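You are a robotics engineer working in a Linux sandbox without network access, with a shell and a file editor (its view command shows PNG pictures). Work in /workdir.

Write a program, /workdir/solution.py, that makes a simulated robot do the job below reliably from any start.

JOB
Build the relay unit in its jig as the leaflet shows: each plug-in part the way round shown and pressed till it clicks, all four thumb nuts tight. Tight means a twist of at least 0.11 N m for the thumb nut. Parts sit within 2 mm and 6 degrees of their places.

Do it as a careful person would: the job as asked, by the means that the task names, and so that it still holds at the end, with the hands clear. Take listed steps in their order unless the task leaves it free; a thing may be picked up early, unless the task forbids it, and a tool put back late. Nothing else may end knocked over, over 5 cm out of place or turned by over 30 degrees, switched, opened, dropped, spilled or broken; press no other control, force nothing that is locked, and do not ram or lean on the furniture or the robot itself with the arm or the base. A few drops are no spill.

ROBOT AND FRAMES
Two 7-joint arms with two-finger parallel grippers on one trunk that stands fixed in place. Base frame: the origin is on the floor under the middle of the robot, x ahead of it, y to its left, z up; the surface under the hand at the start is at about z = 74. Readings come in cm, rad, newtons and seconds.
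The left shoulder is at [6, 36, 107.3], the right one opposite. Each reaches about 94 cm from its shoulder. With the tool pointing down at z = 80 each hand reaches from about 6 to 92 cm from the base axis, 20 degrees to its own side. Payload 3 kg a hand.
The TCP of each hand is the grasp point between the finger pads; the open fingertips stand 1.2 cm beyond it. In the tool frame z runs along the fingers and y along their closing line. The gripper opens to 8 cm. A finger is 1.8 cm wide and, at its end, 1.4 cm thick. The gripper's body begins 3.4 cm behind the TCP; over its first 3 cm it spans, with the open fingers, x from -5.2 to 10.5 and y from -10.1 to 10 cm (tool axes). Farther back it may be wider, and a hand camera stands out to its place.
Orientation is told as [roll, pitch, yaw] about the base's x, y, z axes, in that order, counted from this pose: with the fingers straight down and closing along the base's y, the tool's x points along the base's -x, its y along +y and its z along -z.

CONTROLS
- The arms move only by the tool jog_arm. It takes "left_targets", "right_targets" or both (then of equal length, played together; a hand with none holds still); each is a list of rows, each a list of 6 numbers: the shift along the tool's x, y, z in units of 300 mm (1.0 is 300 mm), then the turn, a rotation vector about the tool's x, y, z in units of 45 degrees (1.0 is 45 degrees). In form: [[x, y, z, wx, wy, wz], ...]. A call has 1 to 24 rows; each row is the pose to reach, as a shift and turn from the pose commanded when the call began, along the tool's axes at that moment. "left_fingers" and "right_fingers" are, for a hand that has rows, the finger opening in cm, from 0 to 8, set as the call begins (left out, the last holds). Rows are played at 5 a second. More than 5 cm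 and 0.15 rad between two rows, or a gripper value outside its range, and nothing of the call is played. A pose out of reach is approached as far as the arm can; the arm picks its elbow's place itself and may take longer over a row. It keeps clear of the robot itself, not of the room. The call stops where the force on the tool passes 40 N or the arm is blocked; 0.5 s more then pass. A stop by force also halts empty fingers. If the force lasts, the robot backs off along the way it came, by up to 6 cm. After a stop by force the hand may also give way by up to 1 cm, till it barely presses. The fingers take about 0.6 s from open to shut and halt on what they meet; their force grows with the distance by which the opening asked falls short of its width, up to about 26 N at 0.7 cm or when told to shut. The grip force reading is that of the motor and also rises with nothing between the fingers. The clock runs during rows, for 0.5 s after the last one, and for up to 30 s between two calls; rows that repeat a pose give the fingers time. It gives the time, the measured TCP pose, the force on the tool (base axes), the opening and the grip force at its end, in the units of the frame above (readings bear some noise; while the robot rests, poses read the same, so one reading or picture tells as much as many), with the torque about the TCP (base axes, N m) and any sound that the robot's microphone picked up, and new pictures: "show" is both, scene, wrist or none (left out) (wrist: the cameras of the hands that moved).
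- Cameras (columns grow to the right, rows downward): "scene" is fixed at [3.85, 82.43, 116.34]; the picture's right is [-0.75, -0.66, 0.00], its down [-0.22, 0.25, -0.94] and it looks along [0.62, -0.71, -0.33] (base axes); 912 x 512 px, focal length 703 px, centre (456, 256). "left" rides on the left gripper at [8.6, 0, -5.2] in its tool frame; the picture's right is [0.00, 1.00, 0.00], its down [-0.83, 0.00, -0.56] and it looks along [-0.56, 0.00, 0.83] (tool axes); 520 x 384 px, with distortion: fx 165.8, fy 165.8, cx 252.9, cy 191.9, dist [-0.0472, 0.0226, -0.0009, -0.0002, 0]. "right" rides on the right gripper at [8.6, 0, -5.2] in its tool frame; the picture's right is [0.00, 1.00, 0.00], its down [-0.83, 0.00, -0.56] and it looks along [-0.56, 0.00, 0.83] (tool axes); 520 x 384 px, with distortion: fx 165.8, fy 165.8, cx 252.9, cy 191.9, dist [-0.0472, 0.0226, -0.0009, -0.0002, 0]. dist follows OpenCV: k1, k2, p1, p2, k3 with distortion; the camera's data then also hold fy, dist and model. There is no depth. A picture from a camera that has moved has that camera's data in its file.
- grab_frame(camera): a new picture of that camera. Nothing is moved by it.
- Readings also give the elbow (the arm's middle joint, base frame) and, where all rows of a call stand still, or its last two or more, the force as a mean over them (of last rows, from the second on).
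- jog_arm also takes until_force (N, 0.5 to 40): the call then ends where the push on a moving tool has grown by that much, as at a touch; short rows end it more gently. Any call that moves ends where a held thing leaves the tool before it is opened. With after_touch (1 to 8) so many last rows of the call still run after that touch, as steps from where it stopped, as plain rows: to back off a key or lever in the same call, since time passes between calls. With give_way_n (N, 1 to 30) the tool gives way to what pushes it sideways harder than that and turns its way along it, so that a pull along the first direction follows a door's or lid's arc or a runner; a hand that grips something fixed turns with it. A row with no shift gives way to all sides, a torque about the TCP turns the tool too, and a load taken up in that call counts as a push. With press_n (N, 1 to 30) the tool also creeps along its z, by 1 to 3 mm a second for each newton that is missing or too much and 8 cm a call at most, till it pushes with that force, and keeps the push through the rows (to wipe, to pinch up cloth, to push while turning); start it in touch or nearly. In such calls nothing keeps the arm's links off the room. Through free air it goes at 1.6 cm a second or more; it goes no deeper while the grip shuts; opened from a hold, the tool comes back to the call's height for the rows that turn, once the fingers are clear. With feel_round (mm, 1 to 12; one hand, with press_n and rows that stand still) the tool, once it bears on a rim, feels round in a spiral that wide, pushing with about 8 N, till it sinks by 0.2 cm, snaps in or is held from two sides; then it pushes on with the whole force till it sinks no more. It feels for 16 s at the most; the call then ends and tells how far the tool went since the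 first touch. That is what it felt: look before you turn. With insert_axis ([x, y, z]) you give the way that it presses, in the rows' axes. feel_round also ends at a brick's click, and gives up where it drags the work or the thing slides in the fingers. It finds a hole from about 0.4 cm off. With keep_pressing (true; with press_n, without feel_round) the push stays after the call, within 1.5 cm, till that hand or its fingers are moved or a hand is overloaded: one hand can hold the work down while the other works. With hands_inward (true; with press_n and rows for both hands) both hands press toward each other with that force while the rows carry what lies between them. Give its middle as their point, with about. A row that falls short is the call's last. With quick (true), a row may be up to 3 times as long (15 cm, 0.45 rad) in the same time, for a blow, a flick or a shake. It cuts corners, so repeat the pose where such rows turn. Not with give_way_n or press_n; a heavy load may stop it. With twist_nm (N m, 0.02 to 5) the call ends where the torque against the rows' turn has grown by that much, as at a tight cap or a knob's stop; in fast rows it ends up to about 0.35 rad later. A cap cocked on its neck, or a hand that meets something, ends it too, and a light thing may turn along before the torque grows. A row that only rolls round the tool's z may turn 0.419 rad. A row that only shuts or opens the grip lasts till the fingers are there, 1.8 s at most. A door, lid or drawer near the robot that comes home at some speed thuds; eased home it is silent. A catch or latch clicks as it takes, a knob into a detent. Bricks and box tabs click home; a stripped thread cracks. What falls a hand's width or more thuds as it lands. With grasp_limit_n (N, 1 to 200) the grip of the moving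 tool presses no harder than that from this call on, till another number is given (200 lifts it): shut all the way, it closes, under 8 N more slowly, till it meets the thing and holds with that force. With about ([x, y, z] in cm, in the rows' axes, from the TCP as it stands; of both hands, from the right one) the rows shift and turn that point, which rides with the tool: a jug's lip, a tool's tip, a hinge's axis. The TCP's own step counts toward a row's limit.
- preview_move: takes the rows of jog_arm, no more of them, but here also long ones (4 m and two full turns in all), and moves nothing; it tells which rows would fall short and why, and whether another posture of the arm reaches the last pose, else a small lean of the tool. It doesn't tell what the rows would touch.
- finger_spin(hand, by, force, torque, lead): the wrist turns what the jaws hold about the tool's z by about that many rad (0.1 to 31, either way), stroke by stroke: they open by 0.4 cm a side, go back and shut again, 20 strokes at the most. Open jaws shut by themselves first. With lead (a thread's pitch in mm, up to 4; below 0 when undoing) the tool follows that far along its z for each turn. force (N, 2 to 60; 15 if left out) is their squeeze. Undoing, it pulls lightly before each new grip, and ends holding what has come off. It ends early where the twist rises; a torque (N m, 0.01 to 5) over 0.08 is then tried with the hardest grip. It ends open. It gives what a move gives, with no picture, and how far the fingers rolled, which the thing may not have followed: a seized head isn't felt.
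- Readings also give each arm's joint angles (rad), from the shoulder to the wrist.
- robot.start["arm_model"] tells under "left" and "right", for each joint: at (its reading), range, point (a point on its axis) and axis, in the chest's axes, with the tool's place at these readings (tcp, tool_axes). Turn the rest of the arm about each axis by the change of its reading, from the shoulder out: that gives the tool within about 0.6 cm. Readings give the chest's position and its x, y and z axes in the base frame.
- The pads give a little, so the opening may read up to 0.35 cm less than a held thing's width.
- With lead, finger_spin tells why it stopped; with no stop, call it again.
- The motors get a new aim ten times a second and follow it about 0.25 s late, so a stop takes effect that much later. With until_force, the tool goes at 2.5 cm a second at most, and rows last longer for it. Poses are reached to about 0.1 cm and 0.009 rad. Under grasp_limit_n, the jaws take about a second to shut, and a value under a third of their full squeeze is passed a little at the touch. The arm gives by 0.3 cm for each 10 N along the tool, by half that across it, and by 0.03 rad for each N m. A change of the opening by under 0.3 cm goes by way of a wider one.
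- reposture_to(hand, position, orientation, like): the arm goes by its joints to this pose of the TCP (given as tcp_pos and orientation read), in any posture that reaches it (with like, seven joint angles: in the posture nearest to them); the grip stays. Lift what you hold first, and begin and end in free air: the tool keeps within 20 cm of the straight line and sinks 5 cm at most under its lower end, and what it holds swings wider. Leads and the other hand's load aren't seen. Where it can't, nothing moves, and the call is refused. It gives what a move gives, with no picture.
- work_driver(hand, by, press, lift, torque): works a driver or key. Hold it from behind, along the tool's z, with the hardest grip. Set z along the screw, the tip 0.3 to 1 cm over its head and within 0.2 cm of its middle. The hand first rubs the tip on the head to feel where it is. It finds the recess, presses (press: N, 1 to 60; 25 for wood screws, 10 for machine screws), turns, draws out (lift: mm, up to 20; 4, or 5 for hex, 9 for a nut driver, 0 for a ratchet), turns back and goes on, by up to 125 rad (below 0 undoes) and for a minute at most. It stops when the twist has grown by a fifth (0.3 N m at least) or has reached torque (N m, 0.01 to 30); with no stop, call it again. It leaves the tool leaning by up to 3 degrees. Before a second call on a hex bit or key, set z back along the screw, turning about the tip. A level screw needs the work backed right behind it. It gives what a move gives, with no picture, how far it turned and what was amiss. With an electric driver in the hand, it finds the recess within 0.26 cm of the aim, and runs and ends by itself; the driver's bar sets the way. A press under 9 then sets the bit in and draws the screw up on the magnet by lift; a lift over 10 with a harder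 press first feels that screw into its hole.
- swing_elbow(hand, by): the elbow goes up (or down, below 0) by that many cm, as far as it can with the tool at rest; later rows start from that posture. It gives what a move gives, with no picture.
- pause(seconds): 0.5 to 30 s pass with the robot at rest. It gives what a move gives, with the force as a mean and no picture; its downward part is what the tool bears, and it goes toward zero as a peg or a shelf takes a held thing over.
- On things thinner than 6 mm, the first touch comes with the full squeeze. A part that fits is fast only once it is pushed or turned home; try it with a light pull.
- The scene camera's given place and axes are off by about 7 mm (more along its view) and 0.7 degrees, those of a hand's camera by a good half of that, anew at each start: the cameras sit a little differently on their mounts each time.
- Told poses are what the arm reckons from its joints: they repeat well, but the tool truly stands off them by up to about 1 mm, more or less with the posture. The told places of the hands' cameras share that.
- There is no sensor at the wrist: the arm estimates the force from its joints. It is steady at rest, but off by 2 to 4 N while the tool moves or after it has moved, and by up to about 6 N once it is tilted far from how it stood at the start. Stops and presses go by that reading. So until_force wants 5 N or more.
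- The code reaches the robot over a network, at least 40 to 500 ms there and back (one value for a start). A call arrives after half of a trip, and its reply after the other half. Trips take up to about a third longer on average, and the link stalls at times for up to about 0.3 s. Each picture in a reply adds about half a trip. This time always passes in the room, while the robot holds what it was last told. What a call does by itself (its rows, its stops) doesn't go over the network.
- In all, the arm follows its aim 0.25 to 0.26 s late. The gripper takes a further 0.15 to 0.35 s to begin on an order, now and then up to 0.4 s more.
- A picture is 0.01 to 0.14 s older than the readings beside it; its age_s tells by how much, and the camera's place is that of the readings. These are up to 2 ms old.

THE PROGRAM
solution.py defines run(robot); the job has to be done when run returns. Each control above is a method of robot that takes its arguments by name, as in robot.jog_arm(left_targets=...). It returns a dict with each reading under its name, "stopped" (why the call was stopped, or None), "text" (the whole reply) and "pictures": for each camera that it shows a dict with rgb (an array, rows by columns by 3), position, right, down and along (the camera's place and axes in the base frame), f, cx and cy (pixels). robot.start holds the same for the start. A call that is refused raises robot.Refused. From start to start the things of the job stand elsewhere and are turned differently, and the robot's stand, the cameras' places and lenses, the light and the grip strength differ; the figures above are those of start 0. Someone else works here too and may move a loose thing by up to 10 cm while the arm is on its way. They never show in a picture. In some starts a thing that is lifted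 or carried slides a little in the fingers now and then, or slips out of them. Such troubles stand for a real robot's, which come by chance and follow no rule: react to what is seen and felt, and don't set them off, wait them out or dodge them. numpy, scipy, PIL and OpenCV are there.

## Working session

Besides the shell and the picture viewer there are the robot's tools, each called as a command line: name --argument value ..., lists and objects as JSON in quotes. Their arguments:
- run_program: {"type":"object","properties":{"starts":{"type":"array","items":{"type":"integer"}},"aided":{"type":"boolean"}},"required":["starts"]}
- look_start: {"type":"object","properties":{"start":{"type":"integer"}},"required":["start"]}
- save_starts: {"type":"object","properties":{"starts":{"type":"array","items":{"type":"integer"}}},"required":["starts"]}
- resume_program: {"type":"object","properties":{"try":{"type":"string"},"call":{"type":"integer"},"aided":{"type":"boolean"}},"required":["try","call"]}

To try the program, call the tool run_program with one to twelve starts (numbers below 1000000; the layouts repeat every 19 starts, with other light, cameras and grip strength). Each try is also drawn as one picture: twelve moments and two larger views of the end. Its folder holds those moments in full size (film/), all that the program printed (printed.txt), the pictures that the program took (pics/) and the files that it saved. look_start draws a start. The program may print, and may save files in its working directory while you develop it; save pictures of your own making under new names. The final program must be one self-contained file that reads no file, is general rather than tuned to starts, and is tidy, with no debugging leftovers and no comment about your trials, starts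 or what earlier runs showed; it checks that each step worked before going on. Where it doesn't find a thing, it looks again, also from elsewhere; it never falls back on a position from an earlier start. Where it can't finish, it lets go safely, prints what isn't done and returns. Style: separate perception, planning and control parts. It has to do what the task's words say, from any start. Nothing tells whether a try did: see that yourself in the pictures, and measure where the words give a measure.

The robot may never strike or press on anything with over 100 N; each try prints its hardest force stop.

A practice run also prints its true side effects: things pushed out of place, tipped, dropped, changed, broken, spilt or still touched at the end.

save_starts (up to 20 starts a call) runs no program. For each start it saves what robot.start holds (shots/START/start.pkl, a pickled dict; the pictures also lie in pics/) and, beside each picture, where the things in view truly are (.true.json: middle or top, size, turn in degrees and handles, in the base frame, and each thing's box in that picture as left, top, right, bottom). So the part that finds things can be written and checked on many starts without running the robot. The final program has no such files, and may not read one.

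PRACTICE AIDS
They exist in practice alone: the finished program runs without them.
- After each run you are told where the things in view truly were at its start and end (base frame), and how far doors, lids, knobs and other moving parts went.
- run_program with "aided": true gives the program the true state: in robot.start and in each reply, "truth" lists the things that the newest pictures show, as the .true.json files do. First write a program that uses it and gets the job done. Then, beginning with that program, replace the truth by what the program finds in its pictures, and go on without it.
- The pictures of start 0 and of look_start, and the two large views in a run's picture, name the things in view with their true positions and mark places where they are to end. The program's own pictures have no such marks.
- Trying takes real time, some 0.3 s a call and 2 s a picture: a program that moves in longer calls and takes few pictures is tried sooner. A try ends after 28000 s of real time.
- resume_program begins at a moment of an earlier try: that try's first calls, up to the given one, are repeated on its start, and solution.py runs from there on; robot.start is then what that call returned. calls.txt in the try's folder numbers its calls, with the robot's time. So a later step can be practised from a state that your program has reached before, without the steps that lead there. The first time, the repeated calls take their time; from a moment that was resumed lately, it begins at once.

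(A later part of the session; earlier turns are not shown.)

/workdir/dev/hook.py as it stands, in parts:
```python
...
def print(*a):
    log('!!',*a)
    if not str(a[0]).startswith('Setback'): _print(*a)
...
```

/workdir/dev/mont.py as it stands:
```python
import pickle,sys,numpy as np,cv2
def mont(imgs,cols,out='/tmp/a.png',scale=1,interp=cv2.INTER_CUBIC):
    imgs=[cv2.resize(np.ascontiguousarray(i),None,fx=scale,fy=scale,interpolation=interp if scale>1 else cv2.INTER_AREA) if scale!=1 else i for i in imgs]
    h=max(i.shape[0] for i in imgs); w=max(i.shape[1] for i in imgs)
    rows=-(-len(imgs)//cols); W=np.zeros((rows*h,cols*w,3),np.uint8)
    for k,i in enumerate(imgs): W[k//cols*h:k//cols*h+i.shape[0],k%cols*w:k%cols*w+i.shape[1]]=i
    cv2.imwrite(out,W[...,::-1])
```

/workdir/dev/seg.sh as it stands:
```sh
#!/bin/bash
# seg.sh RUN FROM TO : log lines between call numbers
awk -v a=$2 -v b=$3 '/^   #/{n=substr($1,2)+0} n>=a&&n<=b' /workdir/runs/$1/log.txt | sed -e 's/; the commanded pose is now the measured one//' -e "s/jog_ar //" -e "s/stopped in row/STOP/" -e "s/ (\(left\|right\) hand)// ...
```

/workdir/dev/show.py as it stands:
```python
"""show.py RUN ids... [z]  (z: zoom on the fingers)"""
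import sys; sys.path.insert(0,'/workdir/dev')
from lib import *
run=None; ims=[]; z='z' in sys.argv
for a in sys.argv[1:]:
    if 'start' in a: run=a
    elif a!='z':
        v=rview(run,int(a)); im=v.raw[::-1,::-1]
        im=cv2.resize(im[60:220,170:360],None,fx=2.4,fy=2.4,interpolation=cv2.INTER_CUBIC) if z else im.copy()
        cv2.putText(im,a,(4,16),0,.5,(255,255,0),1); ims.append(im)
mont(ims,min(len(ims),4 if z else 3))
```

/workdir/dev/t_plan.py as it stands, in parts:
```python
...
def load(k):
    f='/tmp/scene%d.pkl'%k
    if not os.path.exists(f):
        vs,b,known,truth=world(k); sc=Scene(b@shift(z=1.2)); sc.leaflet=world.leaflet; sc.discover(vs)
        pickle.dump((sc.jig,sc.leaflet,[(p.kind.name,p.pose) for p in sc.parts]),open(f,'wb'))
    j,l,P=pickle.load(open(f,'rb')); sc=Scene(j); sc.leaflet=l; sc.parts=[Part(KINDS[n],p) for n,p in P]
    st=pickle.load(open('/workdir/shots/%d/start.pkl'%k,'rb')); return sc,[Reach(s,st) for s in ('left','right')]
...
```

run_program --starts '[31,34,38,39,42,46,47,51]' --aided true

```text
start 31: the program ran to its end; ended at 1816 s after 673 calls; force stops 0; side effects: none; picture: runs/020_start31/film.png
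truly, at the start (base frame, cm): main board middle [85.5, 17.2, 76.1], turned 15.0 degrees; long spacer middle [61.8, -35.3, 76.0], turned -67.0 degrees; long spacer middle [44.7, -5.3, 76.0], turned -125.0 degrees; long spacer middle [71.7, -31.1, 76.0], turned -114.0 degrees; long spacer middle [47.7, -1.0, 76.0], turned 105.0 degrees; guard cover middle [36.4, -29.0, 75.0], turned -88.0 degrees; plug-in relay middle [52.8, 8.2, 75.5], turned 56.0 degrees; plug-in relay middle [40.3, 1.3, 75.5], turned 162.0 degrees; plug-in relay middle [77.1, 33.6, 75.5], turned -84.0 degrees; plug-in relay middle [72.6, 8.4, 75.5], turned -22.0 degrees; red fuse middle [42.8, 12.3, 75.3], turned 165.0 degrees; yellow fuse middle [51.3, -11.3, 75.3], turned -41.0 degrees; logic card middle [55.8, 17.6, 76.2], turned -90.0 degrees; power converter middle [47.3, 5.1, 75.3], turned -139.0 degrees; terminal plug middle [34.9, -1.5, 75.2], turned 76.0 degrees; terminal plug middle [60.6, 8.6, 74.7], turned -23.0 degrees
truly, at the end (base frame, cm): main board middle [60.3, -6.0, 77.5], turned -90.0 degrees; long spacer middle [64.9, -13.1, 78.2], turned -34.0 degrees; long spacer middle [55.7, 1.9, 78.2], turned -124.0 degrees; long spacer middle [64.9, 1.2, 78.2], turned -53.0 degrees; long spacer middle [55.7, -13.8, 78.2], turned 111.0 degrees; guard cover middle [60.3, -6.0, 81.2], turned -90.0 degrees; plug-in relay middle [63.4, -10.5, 78.1], turned -90.0 degrees; plug-in relay middle [63.4, -7.5, 78.0], turned -90.0 degrees; plug-in relay middle [63.4, -3.6, 78.1], turned -90.0 degrees; plug-in relay middle [63.4, -1.5, 78.0], turned -90.0 degrees; red fuse middle [59.5, -2.3, 77.8], turned 90.0 degrees; yellow fuse middle [59.5, 0.4, 77.8], turned -90.0 degrees; logic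 card middle [59.5, -9.6, 78.2], turned -90.0 degrees; power converter middle [59.5, -12.5, 77.8], turned -90.0 degrees; terminal plug middle [55.9, -2.8, 77.7], turned -89.0 degrees; terminal plug middle [55.9, -9.2, 77.7], turned -90.0 degrees
The relay unit is built.

start 34: the program ran to its end; ended at 1112 s after 528 calls; force stops 0; side effects: none; picture: runs/020_start34/film.png
truly, at the start (base frame, cm): main board middle [80.4, 20.2, 76.4], turned -118.0 degrees; long spacer middle [41.4, -23.8, 76.0], turned -155.0 degrees; long spacer middle [70.9, -18.9, 76.0], turned -50.0 degrees; long spacer middle [33.7, -30.3, 76.0], turned -85.0 degrees; long spacer middle [45.2, -26.7, 76.0], turned -19.0 degrees; guard cover middle [65.8, -45.4, 75.6], turned -117.0 degrees; plug-in relay middle [58.1, 8.5, 74.6], turned 119.0 degrees; plug-in relay middle [64.5, 38.4, 75.5], turned -75.0 degrees; plug-in relay middle [75.8, 34.2, 75.5], turned 36.0 degrees; plug-in relay middle [33.0, 9.2, 75.5], turned -107.0 degrees; red fuse middle [73.2, -2.9, 75.3], turned 101.0 degrees; yellow fuse middle [47.0, -5.1, 75.3], turned 38.0 degrees; logic card middle [55.8, 17.6, 76.2], turned -90.0 degrees; power converter middle [50.2, 19.5, 75.8], turned -70.0 degrees; terminal plug middle [40.2, 1.3, 75.2], turned -119.0 degrees; terminal plug middle [38.8, -9.5, 75.2], turned 67.0 degrees
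truly, at the end (base frame, cm): main board middle [60.4, -5.9, 77.5], turned -90.0 degrees; long spacer middle [41.4, -23.8, 76.0], turned -155.0 degrees; long spacer middle [70.9, -18.9, 76.0], turned -50.0 degrees; long spacer middle [33.7, -30.3, 76.0], turned -85.0 degrees; long spacer middle [45.2, -26.7, 76.0], turned -19.0 degrees; guard cover middle [65.8, -45.4, 75.6], turned -117.0 degrees; plug-in relay middle [63.5, -7.4, 78.0], turned -90.0 degrees; plug-in relay middle [63.5, -1.4, 78.0], turned -89.0 degrees; plug-in relay middle [63.5, -4.4, 78.0], turned -90.0 degrees; plug-in relay middle [63.5, -10.4, 78.0], turned -90.0 degrees; red fuse middle [59.6, -2.2, 77.8], turned 90.0 degrees; yellow fuse middle [59.6, 0.5, 77.8], turned -90.0 degrees; logic card middle [55.8, 17.6, 76.2], turned -90.0 degrees; power converter middle [50.2, 19.5, 75.8], turned -70.0 degrees; terminal plug middle [40.2, 1.3, 75.2], turned -119.0 degrees; terminal plug middle [38.8, -9.5, 75.2], turned 67.0 degrees
Stopped: a power converter could not be fitted. Not fitted: 1 x power converter, 1 x logic card, 2 x terminal plug, 4 x spacer, 1 x guard cover, 4 x thumb nut.

start 38: the program ran to its end; ended at 1817 s after 627 calls; force stops 0; side effects: none; picture: runs/020_start38/film.png
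truly, at the start (base frame, cm): main board middle [71.7, 46.1, 75.9], turned -9.0 degrees; long spacer middle [58.1, -6.8, 76.0], turned -133.0 degrees; long spacer middle [59.1, -1.9, 76.0], turned 0.0 degrees; long spacer middle [53.2, -7.8, 76.0], turned 153.0 degrees; long spacer middle [81.6, 4.4, 76.0], turned -126.0 degrees; guard cover middle [74.4, -41.0, 75.0], turned -154.0 degrees; plug-in relay middle [62.0, 21.9, 76.0], turned 102.0 degrees; plug-in relay middle [54.3, 4.6, 75.5], turned -113.0 degrees; plug-in relay middle [76.8, 32.2, 74.6], turned -31.0 degrees; plug-in relay middle [84.2, -7.7, 75.5], turned -31.0 degrees; red fuse middle [41.2, 24.9, 75.3], turned 19.0 degrees; yellow fuse middle [76.8, 17.0, 75.3], turned 147.0 degrees; logic card middle [65.8, 27.6, 76.2], turned -90.0 degrees; power converter middle [56.6, 16.7, 75.3], turned 7.0 degrees; terminal plug middle [50.5, 29.4, 75.2], turned -126.0 degrees; terminal plug middle [58.6, 9.3, 75.2], turned -12.0 degrees
truly, at the end (base frame, cm): main board middle [70.4, 3.9, 77.5], turned -90.0 degrees; long spacer middle [65.8, 11.8, 78.2], turned 72.0 degrees; long spacer middle [75.0, 11.0, 78.2], turned 101.0 degrees; long spacer middle [65.8, -3.9, 78.2], turned 35.0 degrees; long spacer middle [75.0, -3.1, 78.2], turned 176.0 degrees; guard cover middle [70.3, 4.0, 81.2], turned -90.0 degrees; plug-in relay middle [73.5, 8.4, 78.0], turned -90.0 degrees; plug-in relay middle [73.5, 5.4, 78.0], turned -90.0 degrees; plug-in relay middle [73.5, -0.6, 78.0], turned -90.0 degrees; plug-in relay middle [73.5, 2.4, 78.0], turned -90.0 degrees; red fuse middle [69.6, 7.6, 77.8], turned 90.0 degrees; yellow fuse middle [69.6, 10.3, 77.8], turned 90.0 degrees; logic card middle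 [69.6, 0.3, 78.2], turned -90.0 degrees; power converter middle [69.6, -2.6, 77.8], turned -90.0 degrees; terminal plug middle [66.0, 7.1, 77.7], turned -90.0 degrees; terminal plug middle [66.0, 0.7, 77.7], turned -91.0 degrees
The relay unit is built.

start 39: the program ran to its end; ended at 2150 s after 676 calls; force stops 0; side effects: none; picture: runs/020_start39/film.png
truly, at the start (base frame, cm): main board middle [73.8, 15.0, 76.5], turned -90.0 degrees; long spacer middle [74.0, 0.8, 76.0], turned -76.0 degrees; long spacer middle [56.1, 2.4, 76.0], turned 71.0 degrees; long spacer middle [33.7, -25.4, 76.0], turned -97.0 degrees; long spacer middle [70.9, -19.2, 76.0], turned -19.0 degrees; guard cover middle [68.0, -41.4, 76.0], turned 90.0 degrees; plug-in relay middle [40.3, -8.8, 75.5], turned 138.0 degrees; plug-in relay middle [49.2, -5.2, 75.5], turned -10.0 degrees; plug-in relay middle [36.4, 22.4, 75.5], turned 52.0 degrees; plug-in relay middle [72.5, -8.6, 75.5], turned -124.0 degrees; red fuse middle [32.6, 17.3, 75.3], turned 150.0 degrees; yellow fuse middle [70.3, 26.9, 75.3], turned -80.0 degrees; logic card middle [55.8, 12.6, 76.2], turned -90.0 degrees; power converter middle [89.5, 6.8, 75.3], turned -38.0 degrees; terminal plug middle [40.6, 18.3, 75.2], turned 82.0 degrees; terminal plug middle [63.2, 30.6, 75.2], turned -13.0 degrees
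truly, at the end (base frame, cm): main board middle [60.4, -10.9, 77.5], turned -90.0 degrees; long spacer middle [55.6, -18.8, 78.2], turned 161.0 degrees; long spacer middle [55.7, -3.1, 78.2], turned -56.0 degrees; long spacer middle [64.9, -18.1, 78.2], turned -137.0 degrees; long spacer middle [65.0, -3.9, 78.2], turned -115.0 degrees; guard cover middle [60.3, -11.0, 81.2], turned -90.0 degrees; plug-in relay middle [63.5, -12.4, 78.0], turned -90.0 degrees; plug-in relay middle [63.5, -6.4, 78.0], turned -91.0 degrees; plug-in relay middle [63.5, -9.4, 78.0], turned -90.0 degrees; plug-in relay middle [63.4, -15.4, 78.0], turned -90.0 degrees; red fuse middle [59.6, -7.2, 77.8], turned 90.0 degrees; yellow fuse middle [59.6, -4.5, 77.8], turned -90.0 degrees; logic card middle [59.5, -14.5, 78.2], turned -91.0 degrees; power converter middle [59.5, -17.4, 77.9], turned -90.0 degrees; terminal plug middle [55.9, -14.1, 77.7], turned -90.0 degrees; terminal plug middle [56.0, -7.7, 77.7], turned -90.0 degrees
The relay unit is built.

start 42: the program ran to its end; ended at 1843 s after 687 calls; force stops 0; side effects: none; picture: runs/020_start42/film.png
truly, at the start (base frame, cm): main board middle [83.6, 34.4, 76.2], turned -84.0 degrees; long spacer middle [71.0, 13.6, 76.0], turned -97.0 degrees; long spacer middle [79.5, -17.8, 76.0], turned 140.0 degrees; long spacer middle [51.0, -0.9, 76.0], turned 166.0 degrees; long spacer middle [43.0, -30.9, 76.0], turned 174.0 degrees; guard cover middle [70.4, -39.4, 75.6], turned -106.0 degrees; plug-in relay middle [50.5, 5.5, 75.5], turned -41.0 degrees; plug-in relay middle [70.5, 39.5, 75.5], turned 51.0 degrees; plug-in relay middle [87.3, 20.6, 75.5], turned 34.0 degrees; plug-in relay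 middle [76.2, 8.7, 75.5], turned 36.0 degrees; red fuse middle [56.6, 11.8, 75.3], turned -169.0 degrees; yellow fuse middle [77.0, -2.8, 75.3], turned -133.0 degrees; logic card middle [60.8, 22.6, 76.2], turned -90.0 degrees; power converter middle [45.8, 7.6, 75.3], turned -114.0 degrees; terminal plug middle [70.9, 21.4, 74.7], turned 96.0 degrees; terminal plug middle [51.8, 30.8, 75.6], turned -179.0 degrees
truly, at the end (base frame, cm): main board middle [65.3, -1.0, 77.5], turned -90.0 degrees; long spacer middle [69.9, 6.1, 78.2], turned -83.0 degrees; long spacer middle [69.9, -8.0, 78.2], turned -127.0 degrees; long spacer middle [60.7, 6.8, 78.2], turned 175.0 degrees; long spacer middle [60.7, -8.7, 78.2], turned 177.0 degrees; guard cover middle [65.2, -0.9, 81.2], turned -90.0 degrees; plug-in relay middle [68.4, 3.5, 78.0], turned -90.0 degrees; plug-in relay middle [68.4, -2.5, 78.0], turned -90.0 degrees; plug-in relay middle [68.4, 0.5, 78.0], turned -90.0 degrees; plug-in relay middle [68.4, -5.5, 78.0], turned -90.0 degrees; red fuse middle [64.5, 2.7, 77.8], turned 90.0 degrees; yellow fuse middle [64.5, 5.4, 77.8], turned -90.0 degrees; logic card middle [64.5, -4.6, 78.2], turned -90.0 degrees; power converter middle [64.5, -7.5, 77.8], turned -90.0 degrees; terminal plug middle [60.9, -4.2, 77.7], turned -90.0 degrees; terminal plug middle [60.9, 2.2, 77.7], turned -90.0 degrees
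The relay unit is built.

start 46: the program ran to its end; ended at 2138 s after 747 calls; force stops 0; side effects: none; picture: runs/020_start46/film.png
truly, at the start (base frame, cm): main board middle [92.9, 23.0, 75.5], turned 89.0 degrees; long spacer middle [79.1, 9.7, 76.0], turned 89.0 degrees; long spacer middle [78.3, -8.4, 76.0], turned -38.0 degrees; long spacer middle [71.4, -19.5, 76.0], turned 90.0 degrees; long spacer middle [51.6, -5.6, 76.0], turned -63.0 degrees; guard cover middle [61.0, -42.1, 75.3], turned 174.0 degrees; plug-in relay middle [54.5, 10.6, 75.5], turned 40.0 degrees; plug-in relay middle [78.0, 6.1, 75.5], turned 166.0 degrees; plug-in relay middle [70.5, 24.7, 75.8], turned 79.0 degrees; plug-in relay middle [51.5, 34.0, 75.0], turned 0.0 degrees; red fuse middle [73.0, 12.1, 75.3], turned 69.0 degrees; yellow fuse middle [44.5, 22.3, 75.3], turned -108.0 degrees; logic card middle [60.8, 22.6, 76.2], turned -90.0 degrees; power converter middle [53.9, 3.7, 75.3], turned 89.0 degrees; terminal plug middle [79.4, 16.0, 75.2], turned -149.0 degrees; terminal plug middle [44.3, 29.1, 75.2], turned 56.0 degrees
truly, at the end (base frame, cm): main board middle [65.3, -1.1, 77.5], turned -90.0 degrees; long spacer middle [69.9, 6.1, 78.2], turned 58.0 degrees; long spacer middle [60.7, -8.8, 78.2], turned 124.0 degrees; long spacer middle [69.9, -8.1, 78.2], turned 141.0 degrees; long spacer middle [60.6, 6.8, 78.2], turned -103.0 degrees; guard cover middle [65.3, -1.0, 81.2], turned -90.0 degrees; plug-in relay middle [68.4, -2.6, 78.0], turned -90.0 degrees; plug-in relay middle [68.4, -5.6, 78.0], turned -90.0 degrees; plug-in relay middle [68.5, 3.4, 78.0], turned -90.0 degrees; plug-in relay middle [68.4, 0.4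, 78.0], turned -90.0 degrees; red fuse middle [64.6, 2.6, 77.8], turned -90.0 degrees; yellow fuse middle [64.6, 5.3, 77.8], turned -90.0 degrees; logic card middle [64.5, -4.7, 78.2], turned -90.0 degrees; power converter middle [64.5, -7.6, 77.8], turned -90.0 degrees; terminal plug middle [61.0, 2.1, 77.7], turned -90.0 degrees; terminal plug middle [60.9, -4.3, 77.7], turned -90.0 degrees
The relay unit is built.

start 47: the program ran to its end; ended at 2336 s after 821 calls; force stops 0; side effects: none; picture: runs/020_start47/film.png
truly, at the start (base frame, cm): main board middle [73.8, 20.0, 76.5], turned -90.0 degrees; long spacer middle [43.0, 5.1, 76.0], turned -60.0 degrees; long spacer middle [47.4, -4.8, 76.0], turned -141.0 degrees; long spacer middle [47.6, -45.4, 76.0], turned -28.0 degrees; long spacer middle [51.0, -37.1, 76.5], turned -168.0 degrees; guard cover middle [66.8, -38.4, 75.9], turned -3.0 degrees; plug-in relay middle [45.6, 13.3, 74.6], turned -124.0 degrees; plug-in relay middle [69.5, 35.6, 75.5], turned 76.0 degrees; plug-in relay middle [87.4, 15.0, 75.5], turned 126.0 degrees; plug-in relay middle [64.1, 8.8, 75.5], turned -90.0 degrees; red fuse middle [32.7, 4.9, 75.3], turned -31.0 degrees; yellow fuse middle [65.9, 20.9, 74.4], turned -12.0 degrees; logic card middle [55.8, 17.6, 76.2], turned -90.0 degrees; power converter middle [64.4, -18.7, 75.3], turned -37.0 degrees; terminal plug middle [73.6, 2.0, 75.2], turned -146.0 degrees; terminal plug middle [61.8, 35.1, 75.2], turned 54.0 degrees
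truly, at the end (base frame, cm): main board middle [60.2, -6.1, 77.5], turned -90.0 degrees; long spacer middle [55.7, 1.7, 78.2], turned -54.0 degrees; long spacer middle [55.7, -13.9, 78.2], turned -5.0 degrees; long spacer middle [64.9, -13.1, 78.2], turned -90.0 degrees; guard cover middle [60.2, -6.0, 81.2], turned -90.0 degrees; plug-in relay middle [63.3, -7.6, 78.0], turned -90.0 degrees; plug-in relay middle [63.3, -4.6, 78.0], turned -90.0 degrees; plug-in relay middle [63.3, -10.6, 78.0], turned -90.0 degrees; plug-in relay middle [63.3, -1.6, 78.0], turned -90.0 degrees; red fuse middle [59.4, -2.4, 77.8], turned -90.0 degrees; yellow fuse middle [59.4, 0.3, 77.8], turned 91.0 degrees; logic card middle [59.4, -9.7, 78.2], turned -90.0 degrees; power converter middle [59.4, -12.6, 77.8], turned -90.0 degrees; terminal plug middle [55.8, -9.3, 77.7], turned -90.0 degrees; terminal plug middle [55.8, -2.9, 77.7], turned -90.0 degrees; thumb nut middle [64.9, -13.1, 81.1], turned 103.0 degrees
The relay unit is built.

start 51: the program ran to its end; ended at 1929 s after 662 calls; force stops 0; side effects: none; picture: runs/020_start51/film.png
truly, at the start (base frame, cm): main board middle [90.0, 34.7, 76.2], turned 107.0 degrees; long spacer middle [59.0, 6.2, 76.0], turned 12.0 degrees; long spacer middle [58.5, -12.1, 76.0], turned 52.0 degrees; long spacer middle [84.2, -25.0, 76.0], turned -63.0 degrees; long spacer middle [65.6, -24.0, 76.5], turned 97.0 degrees; guard cover middle [75.4, -30.7, 76.0], turned 88.0 degrees; plug-in relay middle [63.5, 19.4, 76.0], turned -90.0 degrees; plug-in relay middle [76.8, 39.9, 75.5], turned 99.0 degrees; plug-in relay middle [69.3, 18.2, 76.0], turned -176.0 degrees; plug-in relay middle [80.9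, -1.1, 75.5], turned 45.0 degrees; red fuse middle [55.8, 15.8, 74.4], turned 39.0 degrees; yellow fuse middle [51.3, 3.3, 75.3], turned -131.0 degrees; logic card middle [65.8, 22.6, 76.2], turned -90.0 degrees; power converter middle [72.3, 39.5, 75.3], turned 154.0 degrees; terminal plug middle [78.8, 15.8, 75.2], turned -86.0 degrees; terminal plug middle [53.0, 24.0, 75.2], turned -12.0 degrees
truly, at the end (base frame, cm): main board middle [70.4, -0.9, 77.5], turned -90.0 degrees; long spacer middle [65.8, -8.8, 78.2], turned 34.0 degrees; long spacer middle [65.8, 6.9, 78.2], turned 30.0 degrees; long spacer middle [75.0, 6.1, 78.2], turned 11.0 degrees; long spacer middle [75.0, -8.0, 78.2], turned 157.0 degrees; guard cover middle [70.3, -1.0, 81.2], turned -90.0 degrees; plug-in relay middle [73.5, 3.6, 78.0], turned -90.0 degrees; plug-in relay middle [73.5, 0.6, 78.0], turned -90.0 degrees; plug-in relay middle [73.5, -2.4, 78.0], turned -90.0 degrees; plug-in relay middle [73.5, -5.4, 78.0], turned -90.0 degrees; red fuse middle [69.6, 2.8, 77.8], turned -90.0 degrees; yellow fuse middle [69.6, 5.5, 77.8], turned -90.0 degrees; logic card middle [69.6, -4.5, 78.2], turned -90.0 degrees; power converter middle [69.6, -7.4, 77.8], turned -90.0 degrees; terminal plug middle [66.0, 2.3, 77.7], turned -90.0 degrees; terminal plug middle [66.0, -4.1, 77.7], turned -90.0 degrees
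The relay unit is built.
```

```bash
cd /workdir; grep -h "UNDO" runs/020*/log.txt | sed 's/np.float64//g; s/[(),]//g' | cut -c1-200 | head -9; grep -h MORE runs/020*/log.txt | head -20 | cut -c1-150; echo; grep -n "PLAN.*relay\|!!" runs/020_start31/log.txt | cut -c1-150
```

```text
  UNDO [-0.1 0.07 -0.1 0.06 -0.2 0.04 -0.7 0.09 -0.9 0.03 -1.3 -0.16 -1.3 -0.11 -1.8 -0.12 -2.2 -0.14 -2.9 -0.09 -3.8 -0.16 -4.9 -0.3 -7.1 -0.21 -10.0 -0.24 -15.1 -0.23 -22.1 -0.04 -30.1 -0.15 -38.1 -
  UNDO [-0.2 -0.05 -0.2 0.02 -0.2 -0.03 -0.3 -0.05 -1.0 -0.1 -1.2 0.03 -1.9 -0.01 -1.9 -0.05 -2.4 -0.03 -3.0 -0.21 -3.7 -0.1 -4.7 -0.23 -6.8 -0.02 -9.8 -0.05 -14.9 -0.09 -22.0 -0.15 -30.2 -0.04 -38.3 
  UNDO [-0.1 0.08 -0.1 0.05 -0.8 0.04 -0.8 0.09 -0.7 0.05 -1.3 0.05 -1.5 -0.05 -2.0 -0.13 -2.6 0.02 -3.0 -0.18 -3.9 -0.11 -4.8 -0.2 -6.9 -0.09 -9.9 -0.14 -15.3 -0.21 -21.9 0.06 -30.1 0.1 -38.1 -0.29]
  UNDO [-0.0 0.16 -0.0 0.17 -0.2 0.21 -0.7 0.17 -0.7 0.11 -1.4 0.17 -1.6 0.15 -1.8 0.11 -2.3 0.06 -2.8 0.09 -3.9 0.06 -4.9 -0.06 -6.9 0.01 -10.0 -0.03 -14.9 0.02 -21.9 -0.03 -30.2 0.08 -38.3 0.05]
  UNDO [-0.2 0.01 -0.2 0.08 -0.2 0.12 -0.3 0.03 -0.9 0.03 -1.2 0.05 -1.6 0.1 -2.3 0.08 -2.4 0.15 -2.9 0.15 -4.0 -0.16 -4.8 -0.05 -6.8 -0.19 -10.0 -0.14 -14.9 0.03 -22.1 -0.01 -30.2 -0.11 -38.0 -0.08]
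  UNDO [-0.1 0.16 -0.1 0.09 -0.1 0.08 -0.7 0.05 -0.7 -0.13 -1.3 0.07 -1.3 0.05 -1.8 -0.02 -2.4 0.08 -2.9 -0.18 -4.0 -0.09 -5.0 -0.11 -7.0 -0.17 -9.9 -0.02 -15.0 -0.17 -22.1 0.04 -29.9 0.05 -37.8 0.11]
  UNDO [0.0 -0.13 0.0 -0.12 0.0 -0.17 -0.3 -0.21 -0.7 -0.24 -1.1 -0.25 -1.7 -0.23 -2.2 -0.2 -2.6 -0.17 -3.0 -0.18 -4.0 -0.15 -4.9 -0.13 -7.0 -0.16 -10.2 -0.14 -15.1 -0.12 -21.9 -0.08 -30.1 0.0 -38.3 0
  UNDO [-0.1 -0.09 -0.1 -0.08 -0.1 -0.07 -0.5 -0.14 -0.6 -0.13 -1.2 -0.25 -1.7 -0.18 -1.8 -0.14 -2.4 -0.23 -2.9 -0.18 -3.8 -0.2 -4.9 -0.26 -6.9 -0.23 -10.0 -0.21 -15.3 -0.18 -22.0 -0.15 -30.2 -0.14 -3
  UNDO [-0.1 0.1 -0.1 0.18 -0.1 0.17 -0.6 0.14 -1.0 0.16 -1.1 0.23 -1.5 0.15 -1.9 0.16 -2.5 -0.04 -3.0 -0.01 -3.9 -0.03 -5.1 0.0 -7.0 0.09 -10.2 0.05 -15.0 0.1 -22.2 0.19 -30.3 0.05 -38.0 0.05]
  MORE 0.16 None 1.501 None
  MORE 0.2 None 1.501 None
  MORE 0.25 None 1.501 None
  MORE 0.3 None 1.501 None
  MORE 0.4 None 1.501 None
  MORE 0.5 None 1.501 None
  MORE 0.16 None 1.501 None
  MORE 0.2 None 1.501 None
  MORE 0.25 None 1.501 None
  MORE 0.3 None 1.501 None
  MORE 0.4 None 1.501 None
  MORE 0.5 None 1.501 None
  MORE 0.16 None 1.501 None
  MORE 0.2 None 1.501 None
  MORE 0.25 None 1.501 None
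  MORE 0.3 None 1.501 None
  MORE 0.4 None 1.501 None
  MORE 0.5 None 1.501 None
  MORE 0.16 None 1.501 None
  MORE 0.2 None 1.501 None

50:  PLAN left relay [77.12 33.53 75.58] lean 0 -> (-1.5, 3.1) cost 0.9 depth 1.50 w 1.25 tilts [0, 0] 1s
71:  PLAN left relay [72.65  8.42 75.52] lean 0 -> (-4.5, 3.1) cost 1.2 depth 1.50 w 2.86 tilts [0, 0] 0s
92:  PLAN left relay [52.84  8.15 75.56] lean 0 -> (4.5, 3.1) cost 1.4 depth 1.50 w 1.25 tilts [0, 0] 1s
125:  PLAN left relay [40.32  1.18 75.54] lean 0 -> (1.5, 3.1) cost 1.9 depth 1.50 w 1.25 tilts [0, 0] 0s
260:!! Setback: the terminal plug lies otherwise than it seemed.
272:!! Setback: the terminal plug lies otherwise than it seemed.
640:!! The relay unit is built.
```

```bash
cd /workdir && grep -v "^   #" runs/020_start34/log.txt | sed -n '/== power/,$p' | cut -c1-220 | head -30; grep -m1 discover runs/020_start34/log.txt | rev | cut -c1-200 | rev; grep -c '!!' runs/020*/log.txt; grep -h '!! Set' runs/020*/log.txt | sort | uniq -c
```

```text
== power converter after call 262, t 437 real 453
  discover [58, 59, 60] [] missing ['power converter']
  discover [61, 62, 63] [('power converter', [61.4, -23.6, 75.7], 94)] missing []
  confirm v [64, 65, 66] q-1.16 s0.04 [   0.11    0.01   -0.26    0.23    1.34 -178.3 ] [ 61.68 -23.49  75.69] lean 93 mark 0.02
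  PLAN right power converter [ 61.43 -23.62  75.7 ] lean 94 -> ('STAGE', array([31.27, -2.3 ]), 90) cost 2.1 depth 1.10 w 1.85 tilts [0, 22] 9s
  confirm v [67, 68, 69, 70] q-1.14 s0.05 [  -0.22    0.12   -0.02   -9.7     4.33 -176.92] [ 61.47 -23.71  75.68] lean 94 mark 0.02
!! Setback: the power converter is no longer where it was.
== power converter after call 303, t 532 real 542
  discover [71, 72, 73] [] missing ['power converter']
  discover [74, 75, 76] [] missing ['power converter']
  discover [77, 78, 79] [] missing ['power converter']
  discover [80, 81, 82] [] missing ['power converter']
  discover [83, 84, 85] [] missing ['power converter']
  discover [86, 87, 88] [] missing ['power converter']
  discover [89, 90, 91, 92, 93, 94, 95] [] missing ['power converter']
  discover [96, 97, 98, 99, 100, 101, 102] [] missing ['power converter']
  discover [103, 104, 105, 106, 107, 108, 109, 110, 111, 112, 113, 114, 115, 116, 117, 118, 119] [('power converter', [97.0, 5.1, 76.0], 127)] missing []
  confirm v [120, 121] q0.41 s0.41 [-0.92  0.78  0.12 38.41 24.64 95.91] [97.4   4.68 75.57] lean 117 mark 0.36
  PLAN NONE [(array([96.98,  5.06, 75.99]), 127)] 2s
!! Setback: no power converter is found where it can be taken.
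== power converter after call 470, t 918 real 909
  discover [122, 123, 124] [('power converter', [97.9, 0.6, 74.9], 90)] missing []
  confirm v [] q-0.30 s0.00 [0. 0. 0. 0. 0. 0.] [97.89  0.62 74.92] lean 90 mark 0.00
  PLAN NONE [(array([97.89,  0.62, 74.92]), 90)] 2s
!! Setback: no power converter is found where it can be taken.
== power converter after call 479, t 934 real 942
  discover [125, 126] [('power converter', [98.0, 5.6, 75.3], 90)] missing []
  confirm v [127, 128] q0.66 s0.66 [ -0.74   0.36   1.53 115.44 -93.28  22.82] [97.29  4.67 75.72] lean 56 mark 0.00
  PLAN NONE [(array([97.29,  4.67, 75.72]), 56)] 4s
!! Setback: no power converter is found where it can be taken.
runs/020_start31/log.txt:3
runs/020_start34/log.txt:7
runs/020_start38/log.txt:1
runs/020_start39/log.txt:3
runs/020_start42/log.txt:2
runs/020_start46/log.txt:4
runs/020_start47/log.txt:4
runs/020_start51/log.txt:1
      4 !! Setback: no power converter is found where it can be taken.
      1 !! Setback: stopped in row 12 (right hand): the held thing left the tool; the commanded pose is now the measured one.
      1 !! Setback: stopped in row 13 (left hand): the held thing left the tool; the commanded pose is now the measured one.
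      1 !! Setback: stopped in row 17 (right hand): the held thing left the tool; the commanded pose is now the measured one.
      1 !! Setback: stopped in row 9 (left hand): the held thing left the tool; the commanded pose is now the measured one.
      1 !! Setback: the power converter is no longer where it was.
      1 !! Setback: the red fuse has slid too far in the fingers.
      1 !! Setback: the red fuse slipped out of the fingers.
      2 !! Setback: the relay lies otherwise than it seemed.
      2 !! Setback: the terminal plug lies otherwise than it seemed.
      1 !! Setback: the thumb nut is no longer where it was.
      1 !! Setback: the thumb nut slipped out of the fingers.bash: rev: command not found
bash: rev: command not found
```

```bash
cd /workdir && grep -h "finger . 0" runs/020_start38/log.txt | sed "s/'force': 15, //; s/, 'lead': 0.8//" | cut -c1-190; grep -h "'by': 6" runs/020*/log.txt | awk '{print $(NF-2),$NF}' | tr '\n' ';'; echo; bash dev/seg.sh 020_start31 76 100 190 | head -5; sed -n '50,70p' runs/020_start31/log.txt | cut -c1-200
```

```text
   #474 t878 finger r 0 {'by': 18, 'torque': 0.16} [65.71, -3.84, 82.28] F [-0.5, -1.7, -1.0] Mz 0.1 w 3.03 0.0   17.994
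   #475 t940 finger r 0 {'by': 18, 'torque': 0.16} [65.68, -3.84, 82.09] F [-0.1, -0.4, -1.2] Mz 0.11 w 2.92 0.1   15.882
   #476 t976 finger r 0 {'by': 18, 'torque': 0.16} [65.69, -3.89, 82.09] F [-0.3, -0.7, -0.2] Mz 0.14 w 2.96 0.0 the twist at the wrist rose to the torque asked for  4.468
   #498 t1015 finger r 0 {'by': 6, 'torque': 0.16} [65.67, -3.91, 82.02] F [0.5, -0.9, -1.4] Mz 0.03 w 3.03 0.0 the twist at the wrist rose to the torque asked for  0.838
   #522 t1117 finger l 0 {'by': 18, 'torque': 0.16} [74.81, 11.07, 82.32] F [0.3, -1.0, -1.4] Mz -0.17 w 3.03 0.0   17.994
   #523 t1178 finger l 0 {'by': 18, 'torque': 0.16} [74.83, 11.07, 82.19] F [-0.4, -1.3, -1.7] Mz 0.16 w 2.92 0.1   15.882
   #524 t1214 finger l 0 {'by': 18, 'torque': 0.16} [74.85, 11.13, 82.18] F [0.3, 0.8, -0.1] Mz 0.02 w 2.98 0.1 the twist at the wrist rose to the torque asked for  4.468
   #546 t1255 finger l 0 {'by': 6, 'torque': 0.16} [74.82, 11.13, 82.13] F [0.5, -0.8, -1.3] Mz 0.06 w 3.06 0.0 the twist at the wrist rose to the torque asked for  0.838
   #567 t1349 finger l 0 {'by': 18, 'torque': 0.16} [65.59, 11.73, 82.41] F [-0.6, -1.1, -1.1] Mz -0.11 w 2.92 0.1   17.994
   #568 t1410 finger l 0 {'by': 18, 'torque': 0.16} [65.59, 11.78, 82.35] F [1.4, -0.7, -0.3] Mz -0.01 w 2.92 0.0   16.057
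   #569 t1446 finger l 0 {'by': 18, 'torque': 0.16} [65.66, 11.75, 82.39] F [1.2, -1.8, -2.0] Mz 0.15 w 2.92 0.0 the twist at the wrist rose to the torque asked for  4.224
   #591 t1513 finger l 0 {'by': 6, 'torque': 0.16} [65.58, 11.86, 82.47] F [0.5, -0.6, -0.4] Mz 0.1 w 2.99 0.1   6.004
   #614 t1611 finger r 0 {'by': 18, 'torque': 0.16} [74.94, -3.22, 82.29] F [-0.8, 0.7, -0.5] Mz 0.14 w 2.92 0.1   17.977
   #615 t1672 finger r 0 {'by': 18, 'torque': 0.16} [74.97, -3.2, 82.11] F [-0.6, 0.9, -1.3] Mz 0.26 w 2.92 0.0   15.708
   #616 t1707 finger r 0 {'by': 18, 'torque': 0.16} [74.93, -3.22, 82.03] F [-1.0, 0.1, 0.4] Mz 0.13 w 2.96 0.1 the twist at the wrist rose to the torque asked for  4.346
   #617 t1715 finger r 0 {'by': 1.5, 'torque': 0.16} [74.91, -3.15, 82.07] F [-1.6, -0.1, -0.6] Mz 0.07 w 3.03 0.2   1.501
   #618 t1731 finger r 0 {'by': 1.5, 'torque': 0.2} [74.91, -3.15, 82.11] F [-0.8, 0.9, -0.5] Mz 0.02 w 2.94 0.1   1.501
   #619 t1747 finger r 0 {'by': 1.5, 'torque': 0.25} [74.93, -3.2, 82.12] F [-1.8, 1.1, -2.5] Mz 0.09 w 3.16 0.1   1.501
   #620 t1770 finger r 0 {'by': 1.5, 'torque': 0.3} [74.92, -3.24, 82.05] F [-2.2, 0.2, -1.1] Mz 0.01 w 3.04 0.0   1.501
   #621 t1786 finger r 0 {'by': 1.5, 'torque': 0.4} [74.99, -3.19, 82.11] F [-1.5, 1.4, -1.1] Mz 0.07 w 3.13 0.1   1.501
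   #622 t1807 finger r 0 {'by': 1.5, 'torque': 0.5} [74.89, -3.13, 82.15] F [-0.7, 0.1, -1.1] Mz 0.1 w 2.99 0.0   1.501
asked 0.384;asked 0.733;asked 0.384;asked 0.838;asked 0.838;2.99 6.004;asked 0.908;asked 0.384;asked 0.716;asked 0.89;asked 0.733;asked 0.384;asked 0.733;asked 0.384;asked 0.908;asked 0.716;asked 0.89;asked 0.838;3.1 6.004;asked 1.012;asked 1.012;
 #76 t149 l 15 {until_force: 7} [59.87 -5.69 78.7] F [0.3 -1.8 0.6] Mz 0.01 w 2.37 45.1 STOP 15: the force on the tool changed by as much as was asked; the commanded pose now lies on the row
 home True at [ 0.04 -0.04 0.04 0. -0.72 -0.39]
 #77 t150 l 1 {left_fingers: 2.82} [59.89 -5.7 78.73] F [0.5 -0.6 -1.4] Mz -0.16 w 2.78 0.1 
 #78 t152 l 6 [59.89 -4.49 82.01] F [0.8 0.2 0.6] Mz -0.21 w 2.78 0.1 
 SEATED True [21] s0.76 [ 0.05 -0.02 -0.05 0.1 0.12 0.07]
  PLAN left relay [77.12 33.53 75.58] lean 0 -> (-1.5, 3.1) cost 0.9 depth 1.50 w 1.25 tilts [0, 0] 1s
   #81 t158 jog_ar l 20 {'left_fingers': 2.65} [79.25, 39.85, 83.54] F [-1.7, 0.4, -0.5] Mz 0.05 w 2.68 0.0   
   #84 t160 jog_ar l 7 {'left_fingers': 2.65} [77.15, 33.56, 80.2] F [0.5, 0.5, -1.7] Mz -0.2 w 2.68 0.0   
  confirm v [22, 23] q0.98 s0.98 [ 0.02 -0.01 -0.03 -0.02 -0.02 -0.96] [77.11 33.51 75.55] lean 0 mark 1.19
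   #86 t162 jog_ar l 2 {'left_fingers': 2.65} [77.05, 33.59, 78.7] F [-0.6, 1.2, -2.5] Mz -0.11 w 2.68 0.0   
   #87 t164 jog_ar l 7 {'until_force': 8} [77.12, 33.53, 76.7] F [-1.3, 0.3, -1.6] Mz -0.11 w 2.68 0.1   
   #88 t165 jog_ar l 1 {'left_fingers': 0.0} [77.12, 33.54, 76.7] F [-1.0, -0.2, -1.4] Mz -0.09 w 1.22 44.6   
   #89 t166 jog_ar l 5  [77.1, 33.55, 80.14] F [-0.9, -1.5, -1.1] Mz -0.16 w 1.22 45.0   
   #91 t172 jog_ar l 24  [63.35, -4.44, 82.35] F [-1.8, -0.5, -0.8] Mz -0.2 w 1.22 44.8   
  inhand v24 s0.85 [ 0.05 -0.03  0.15 -0.04 -0.11 -0.12] origin moved [ 0.05 -0.03  0.15]
  seat [ 0.13 -0.03 -0.11  0.03  0.04  0.09]
   #93 t174 jog_ar l 5  [63.48, -4.65, 80.12] F [-1.5, -0.7, 0.2] Mz -0.01 w 1.22 45.5   
  inhand v25 s0.82 [ 0.02 -0.01  0.01 -0.04  0.02  0.03] origin moved [ 0.02 -0.    0.01]
  seat [ 0.12 -0.04 -0.09  0.02  0.04  0.09]
   #95 t176 jog_ar l 3  [63.54, -4.5, 79.89] F [1.6, -0.4, -1.0] Mz 0.03 w 1.22 44.8   
   #96 t177 jog_ar l 8 {'until_force': 6} [63.55, -4.52, 79.85] F [-0.1, -1.1, -0.9] Mz 0.0 w 1.22 45.2 stopped in row 4 (left hand): the force on the tool changed by as much as was asked; the command
   #97 t180 jog_ar l 3 {'press_n': 18, 'feel_round': 4} [63.53, -4.51, 79.38] F [0.3, 1.0, -1.9] Mz -0.12 w 1.22 45.2 stopped in row 3 (left hand): it sank and bears again, or is held from two sides; 
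  home True at [-0.06  0.03  0.05 -0.05  0.04 -0.14]
   #98 t181 jog_ar l 1 {'left_fingers': 1.67} [63.53, -4.51, 79.37] F [-0.1, -0.2, -1.6] Mz -0.07 w 1.72 0.1   
   #99 t183 jog_ar l 6  [63.59, -4.53, 82.83] F [-0.6, -1.5, -0.8] Mz -0.26 w 1.72 0.0   
== relay after call 99, t 183 real 222
```

View /workdir/runs/020_start31/film.png

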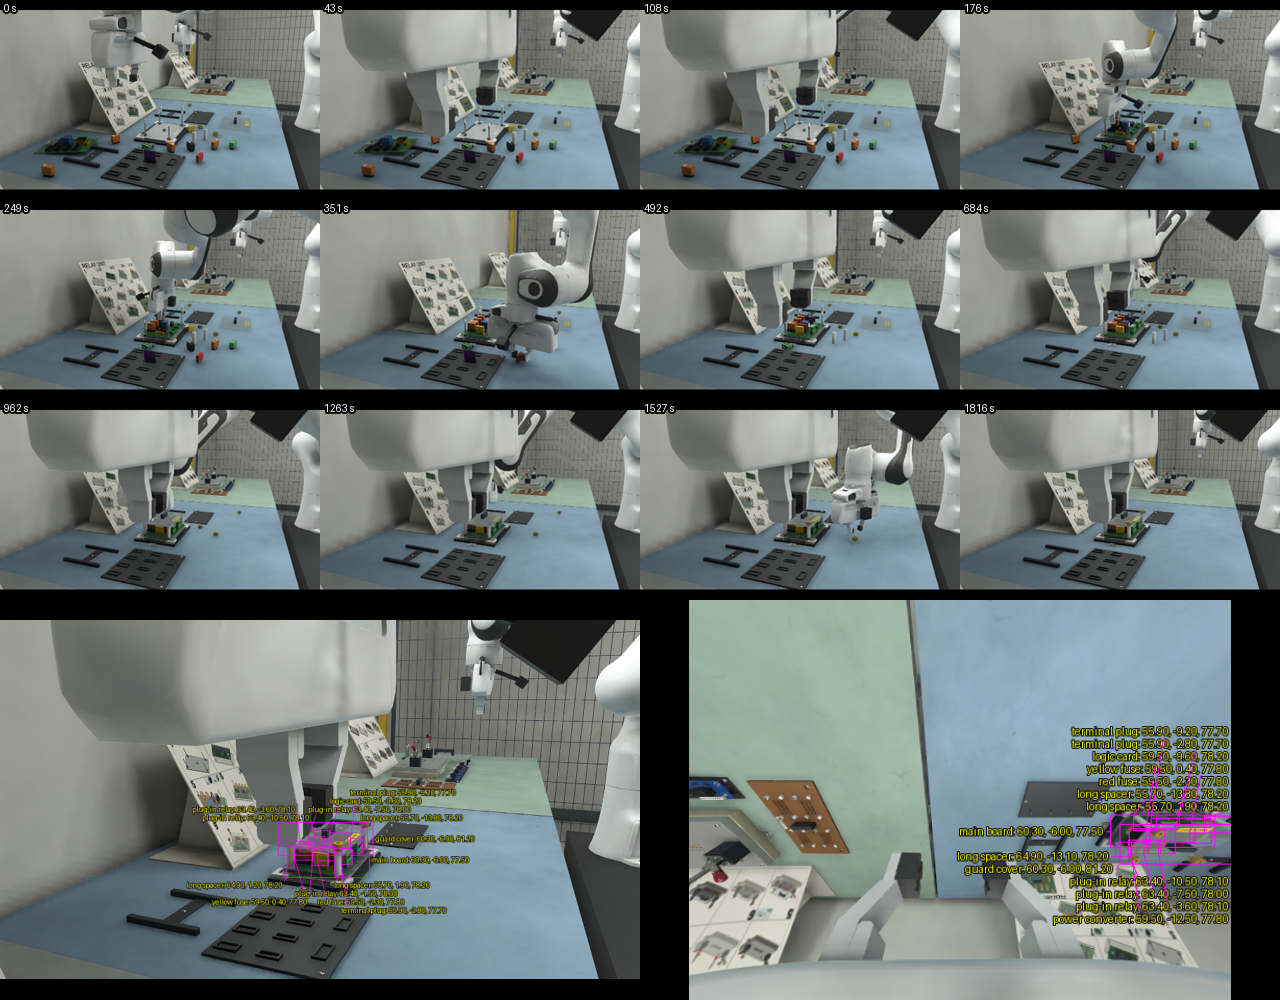

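```bash
cd /workdir && grep "#9[67] " runs/020_start31/log.txt | cut -c110-520; cat > /tmp/t6.py <<'E'
import sys; sys.path.insert(0,'/workdir/dev')
from lib import *
last=None
for f in sorted(glob.glob('/workdir/runs/020_start31/v/[0-9]*.pkl'))[24:]:
    t=pickle.load(open(f,'rb'))[2]
    r=[(q['centre'],q['tilt']) for q in t if 'relay' in q['name'] and abs(q['centre'][1]+4.2)<1.2 and abs(q['centre'][0]-63.4)<1]
    if r and r!=last: print(f[-7:],r); last=r
E
python3 /tmp/t6.py; sed -n '71,91p' runs/020_start31/log.txt | cut -c1-180; python3 dev/show.py 020_start31 25 28 29 35
```

```text
ed in row 4 (left hand): the force on the tool changed by as much as was asked; the commanded pose now lies on the row's line, as far along as the tool got  
.22 45.2 stopped in row 3 (left hand): it sank and bears again, or is held from two sides; the commanded pose is now the measured one snap  the left tool went since the first touch: [-0.05, 0.04, -0.47]
024.pkl [([63.3, -4.4, 80.9], 0)]
025.pkl [([63.4, -4.6, 78.7], 0)]
026.pkl [([63.5, -4.5, 78.0], 0)]
030.pkl [([63.4, -4.6, 78.0], 0)]
034.pkl [([63.5, -4.4, 78.0], 0)]
036.pkl [([63.4, -4.4, 78.0], 0)]
040.pkl [([63.4, -4.1, 78.1], 23)]
044.pkl [([63.5, -4.1, 78.1], 23)]
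048.pkl [([63.4, -3.6, 78.1], 43)]
052.pkl [([63.4, -3.7, 78.1], 43)]
056.pkl [([63.5, -3.6, 78.1], 43)]
060.pkl [([63.5, -3.5, 78.1], 43)]
082.pkl [([63.4, -3.6, 78.1], 43)]
  PLAN left relay [72.65  8.42 75.52] lean 0 -> (-4.5, 3.1) cost 1.2 depth 1.50 w 2.86 tilts [0, 0] 0s
   #101 t186 jog_ar l 12 {'left_fingers': 4.26} [77.74, 12.8, 83.15] F [-0.2, -1.9, -0.2] Mz -0.1 w 4.21 0.1   
   #104 t188 jog_ar l 7 {'left_fingers': 4.26} [72.67, 8.51, 80.15] F [0.9, -0.1, -0.7] Mz -0.05 w 4.21 0.0   
  confirm v [26, 27] q1.01 s1.01 [-0.   -0.07  0.    0.06 -0.02  0.21] [72.62  8.36 75.52] lean 0 mark 1.05
   #106 t190 jog_ar l 2 {'left_fingers': 4.26} [72.61, 8.28, 78.72] F [-0.5, -1.6, -0.6] Mz -0.03 w 4.21 0.0   
   #107 t192 jog_ar l 7 {'until_force': 8} [72.56, 8.35, 76.64] F [-0.4, 0.2, 0.7] Mz -0.05 w 4.21 0.0   
   #108 t194 jog_ar l 1 {'left_fingers': 0.0} [72.61, 8.36, 76.68] F [-1.8, -1.2, 0.1] Mz -0.08 w 2.81 44.5   
   #109 t195 jog_ar l 5  [72.58, 8.36, 80.14] F [0.6, -1.6, 0.2] Mz -0.31 w 2.81 45.1   
   #111 t200 jog_ar l 19  [63.48, -1.46, 82.33] F [1.6, 1.6, -1.2] Mz -0.09 w 2.81 44.6   
  inhand v28 s0.69 [-0.   -0.05 -0.02 -0.08  0.17 -0.03] origin moved [ 0.01 -0.05 -0.02]
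  seat [ 0.05  0.02 -0.09  0.04 -0.04 -0.01]
   #113 t202 jog_ar l 5  [63.53, -1.46, 79.97] F [0.1, -1.2, -1.6] Mz 0.02 w 2.81 45.0   
  inhand v29 s0.78 [ 0.01 -0.01 -0.   -0.06  0.06  0.02] origin moved [ 0.01 -0.01 -0.  ]
  seat [ 0.05  0.01 -0.12  0.02 -0.07 -0.1 ]
   #115 t204 jog_ar l 3  [63.52, -1.57, 79.68] F [0.2, -1.2, -2.7] Mz 0.03 w 2.81 45.2   
   #116 t205 jog_ar l 8 {'until_force': 6} [63.53, -1.58, 79.61] F [0.7, -1.0, 1.4] Mz -0.03 w 2.81 45.4 stopped in row 5 (left hand): the force on the tool changed by as much as w
   #117 t208 jog_ar l 3 {'press_n': 18, 'feel_round': 4} [63.43, -1.6, 79.11] F [0.3, 0.2, -0.5] Mz -0.11 w 2.81 44.6 stopped in row 3 (left hand): it sank and bears again, or is h
  home True at [ 0.05 -0.07 -0.01  0.47  0.35 -0.32]
   #118 t209 jog_ar l 1 {'left_fingers': 3.26} [63.43, -1.6, 79.1] F [0.6, -0.9, -1.1] Mz -0.15 w 3.22 0.0   
   #119 t211 jog_ar l 6  [63.44, -1.59, 82.56] F [0.3, -0.2, -2.0] Mz -0.19 w 3.22 0.1   
== relay after call 119, t 211 real 250
```

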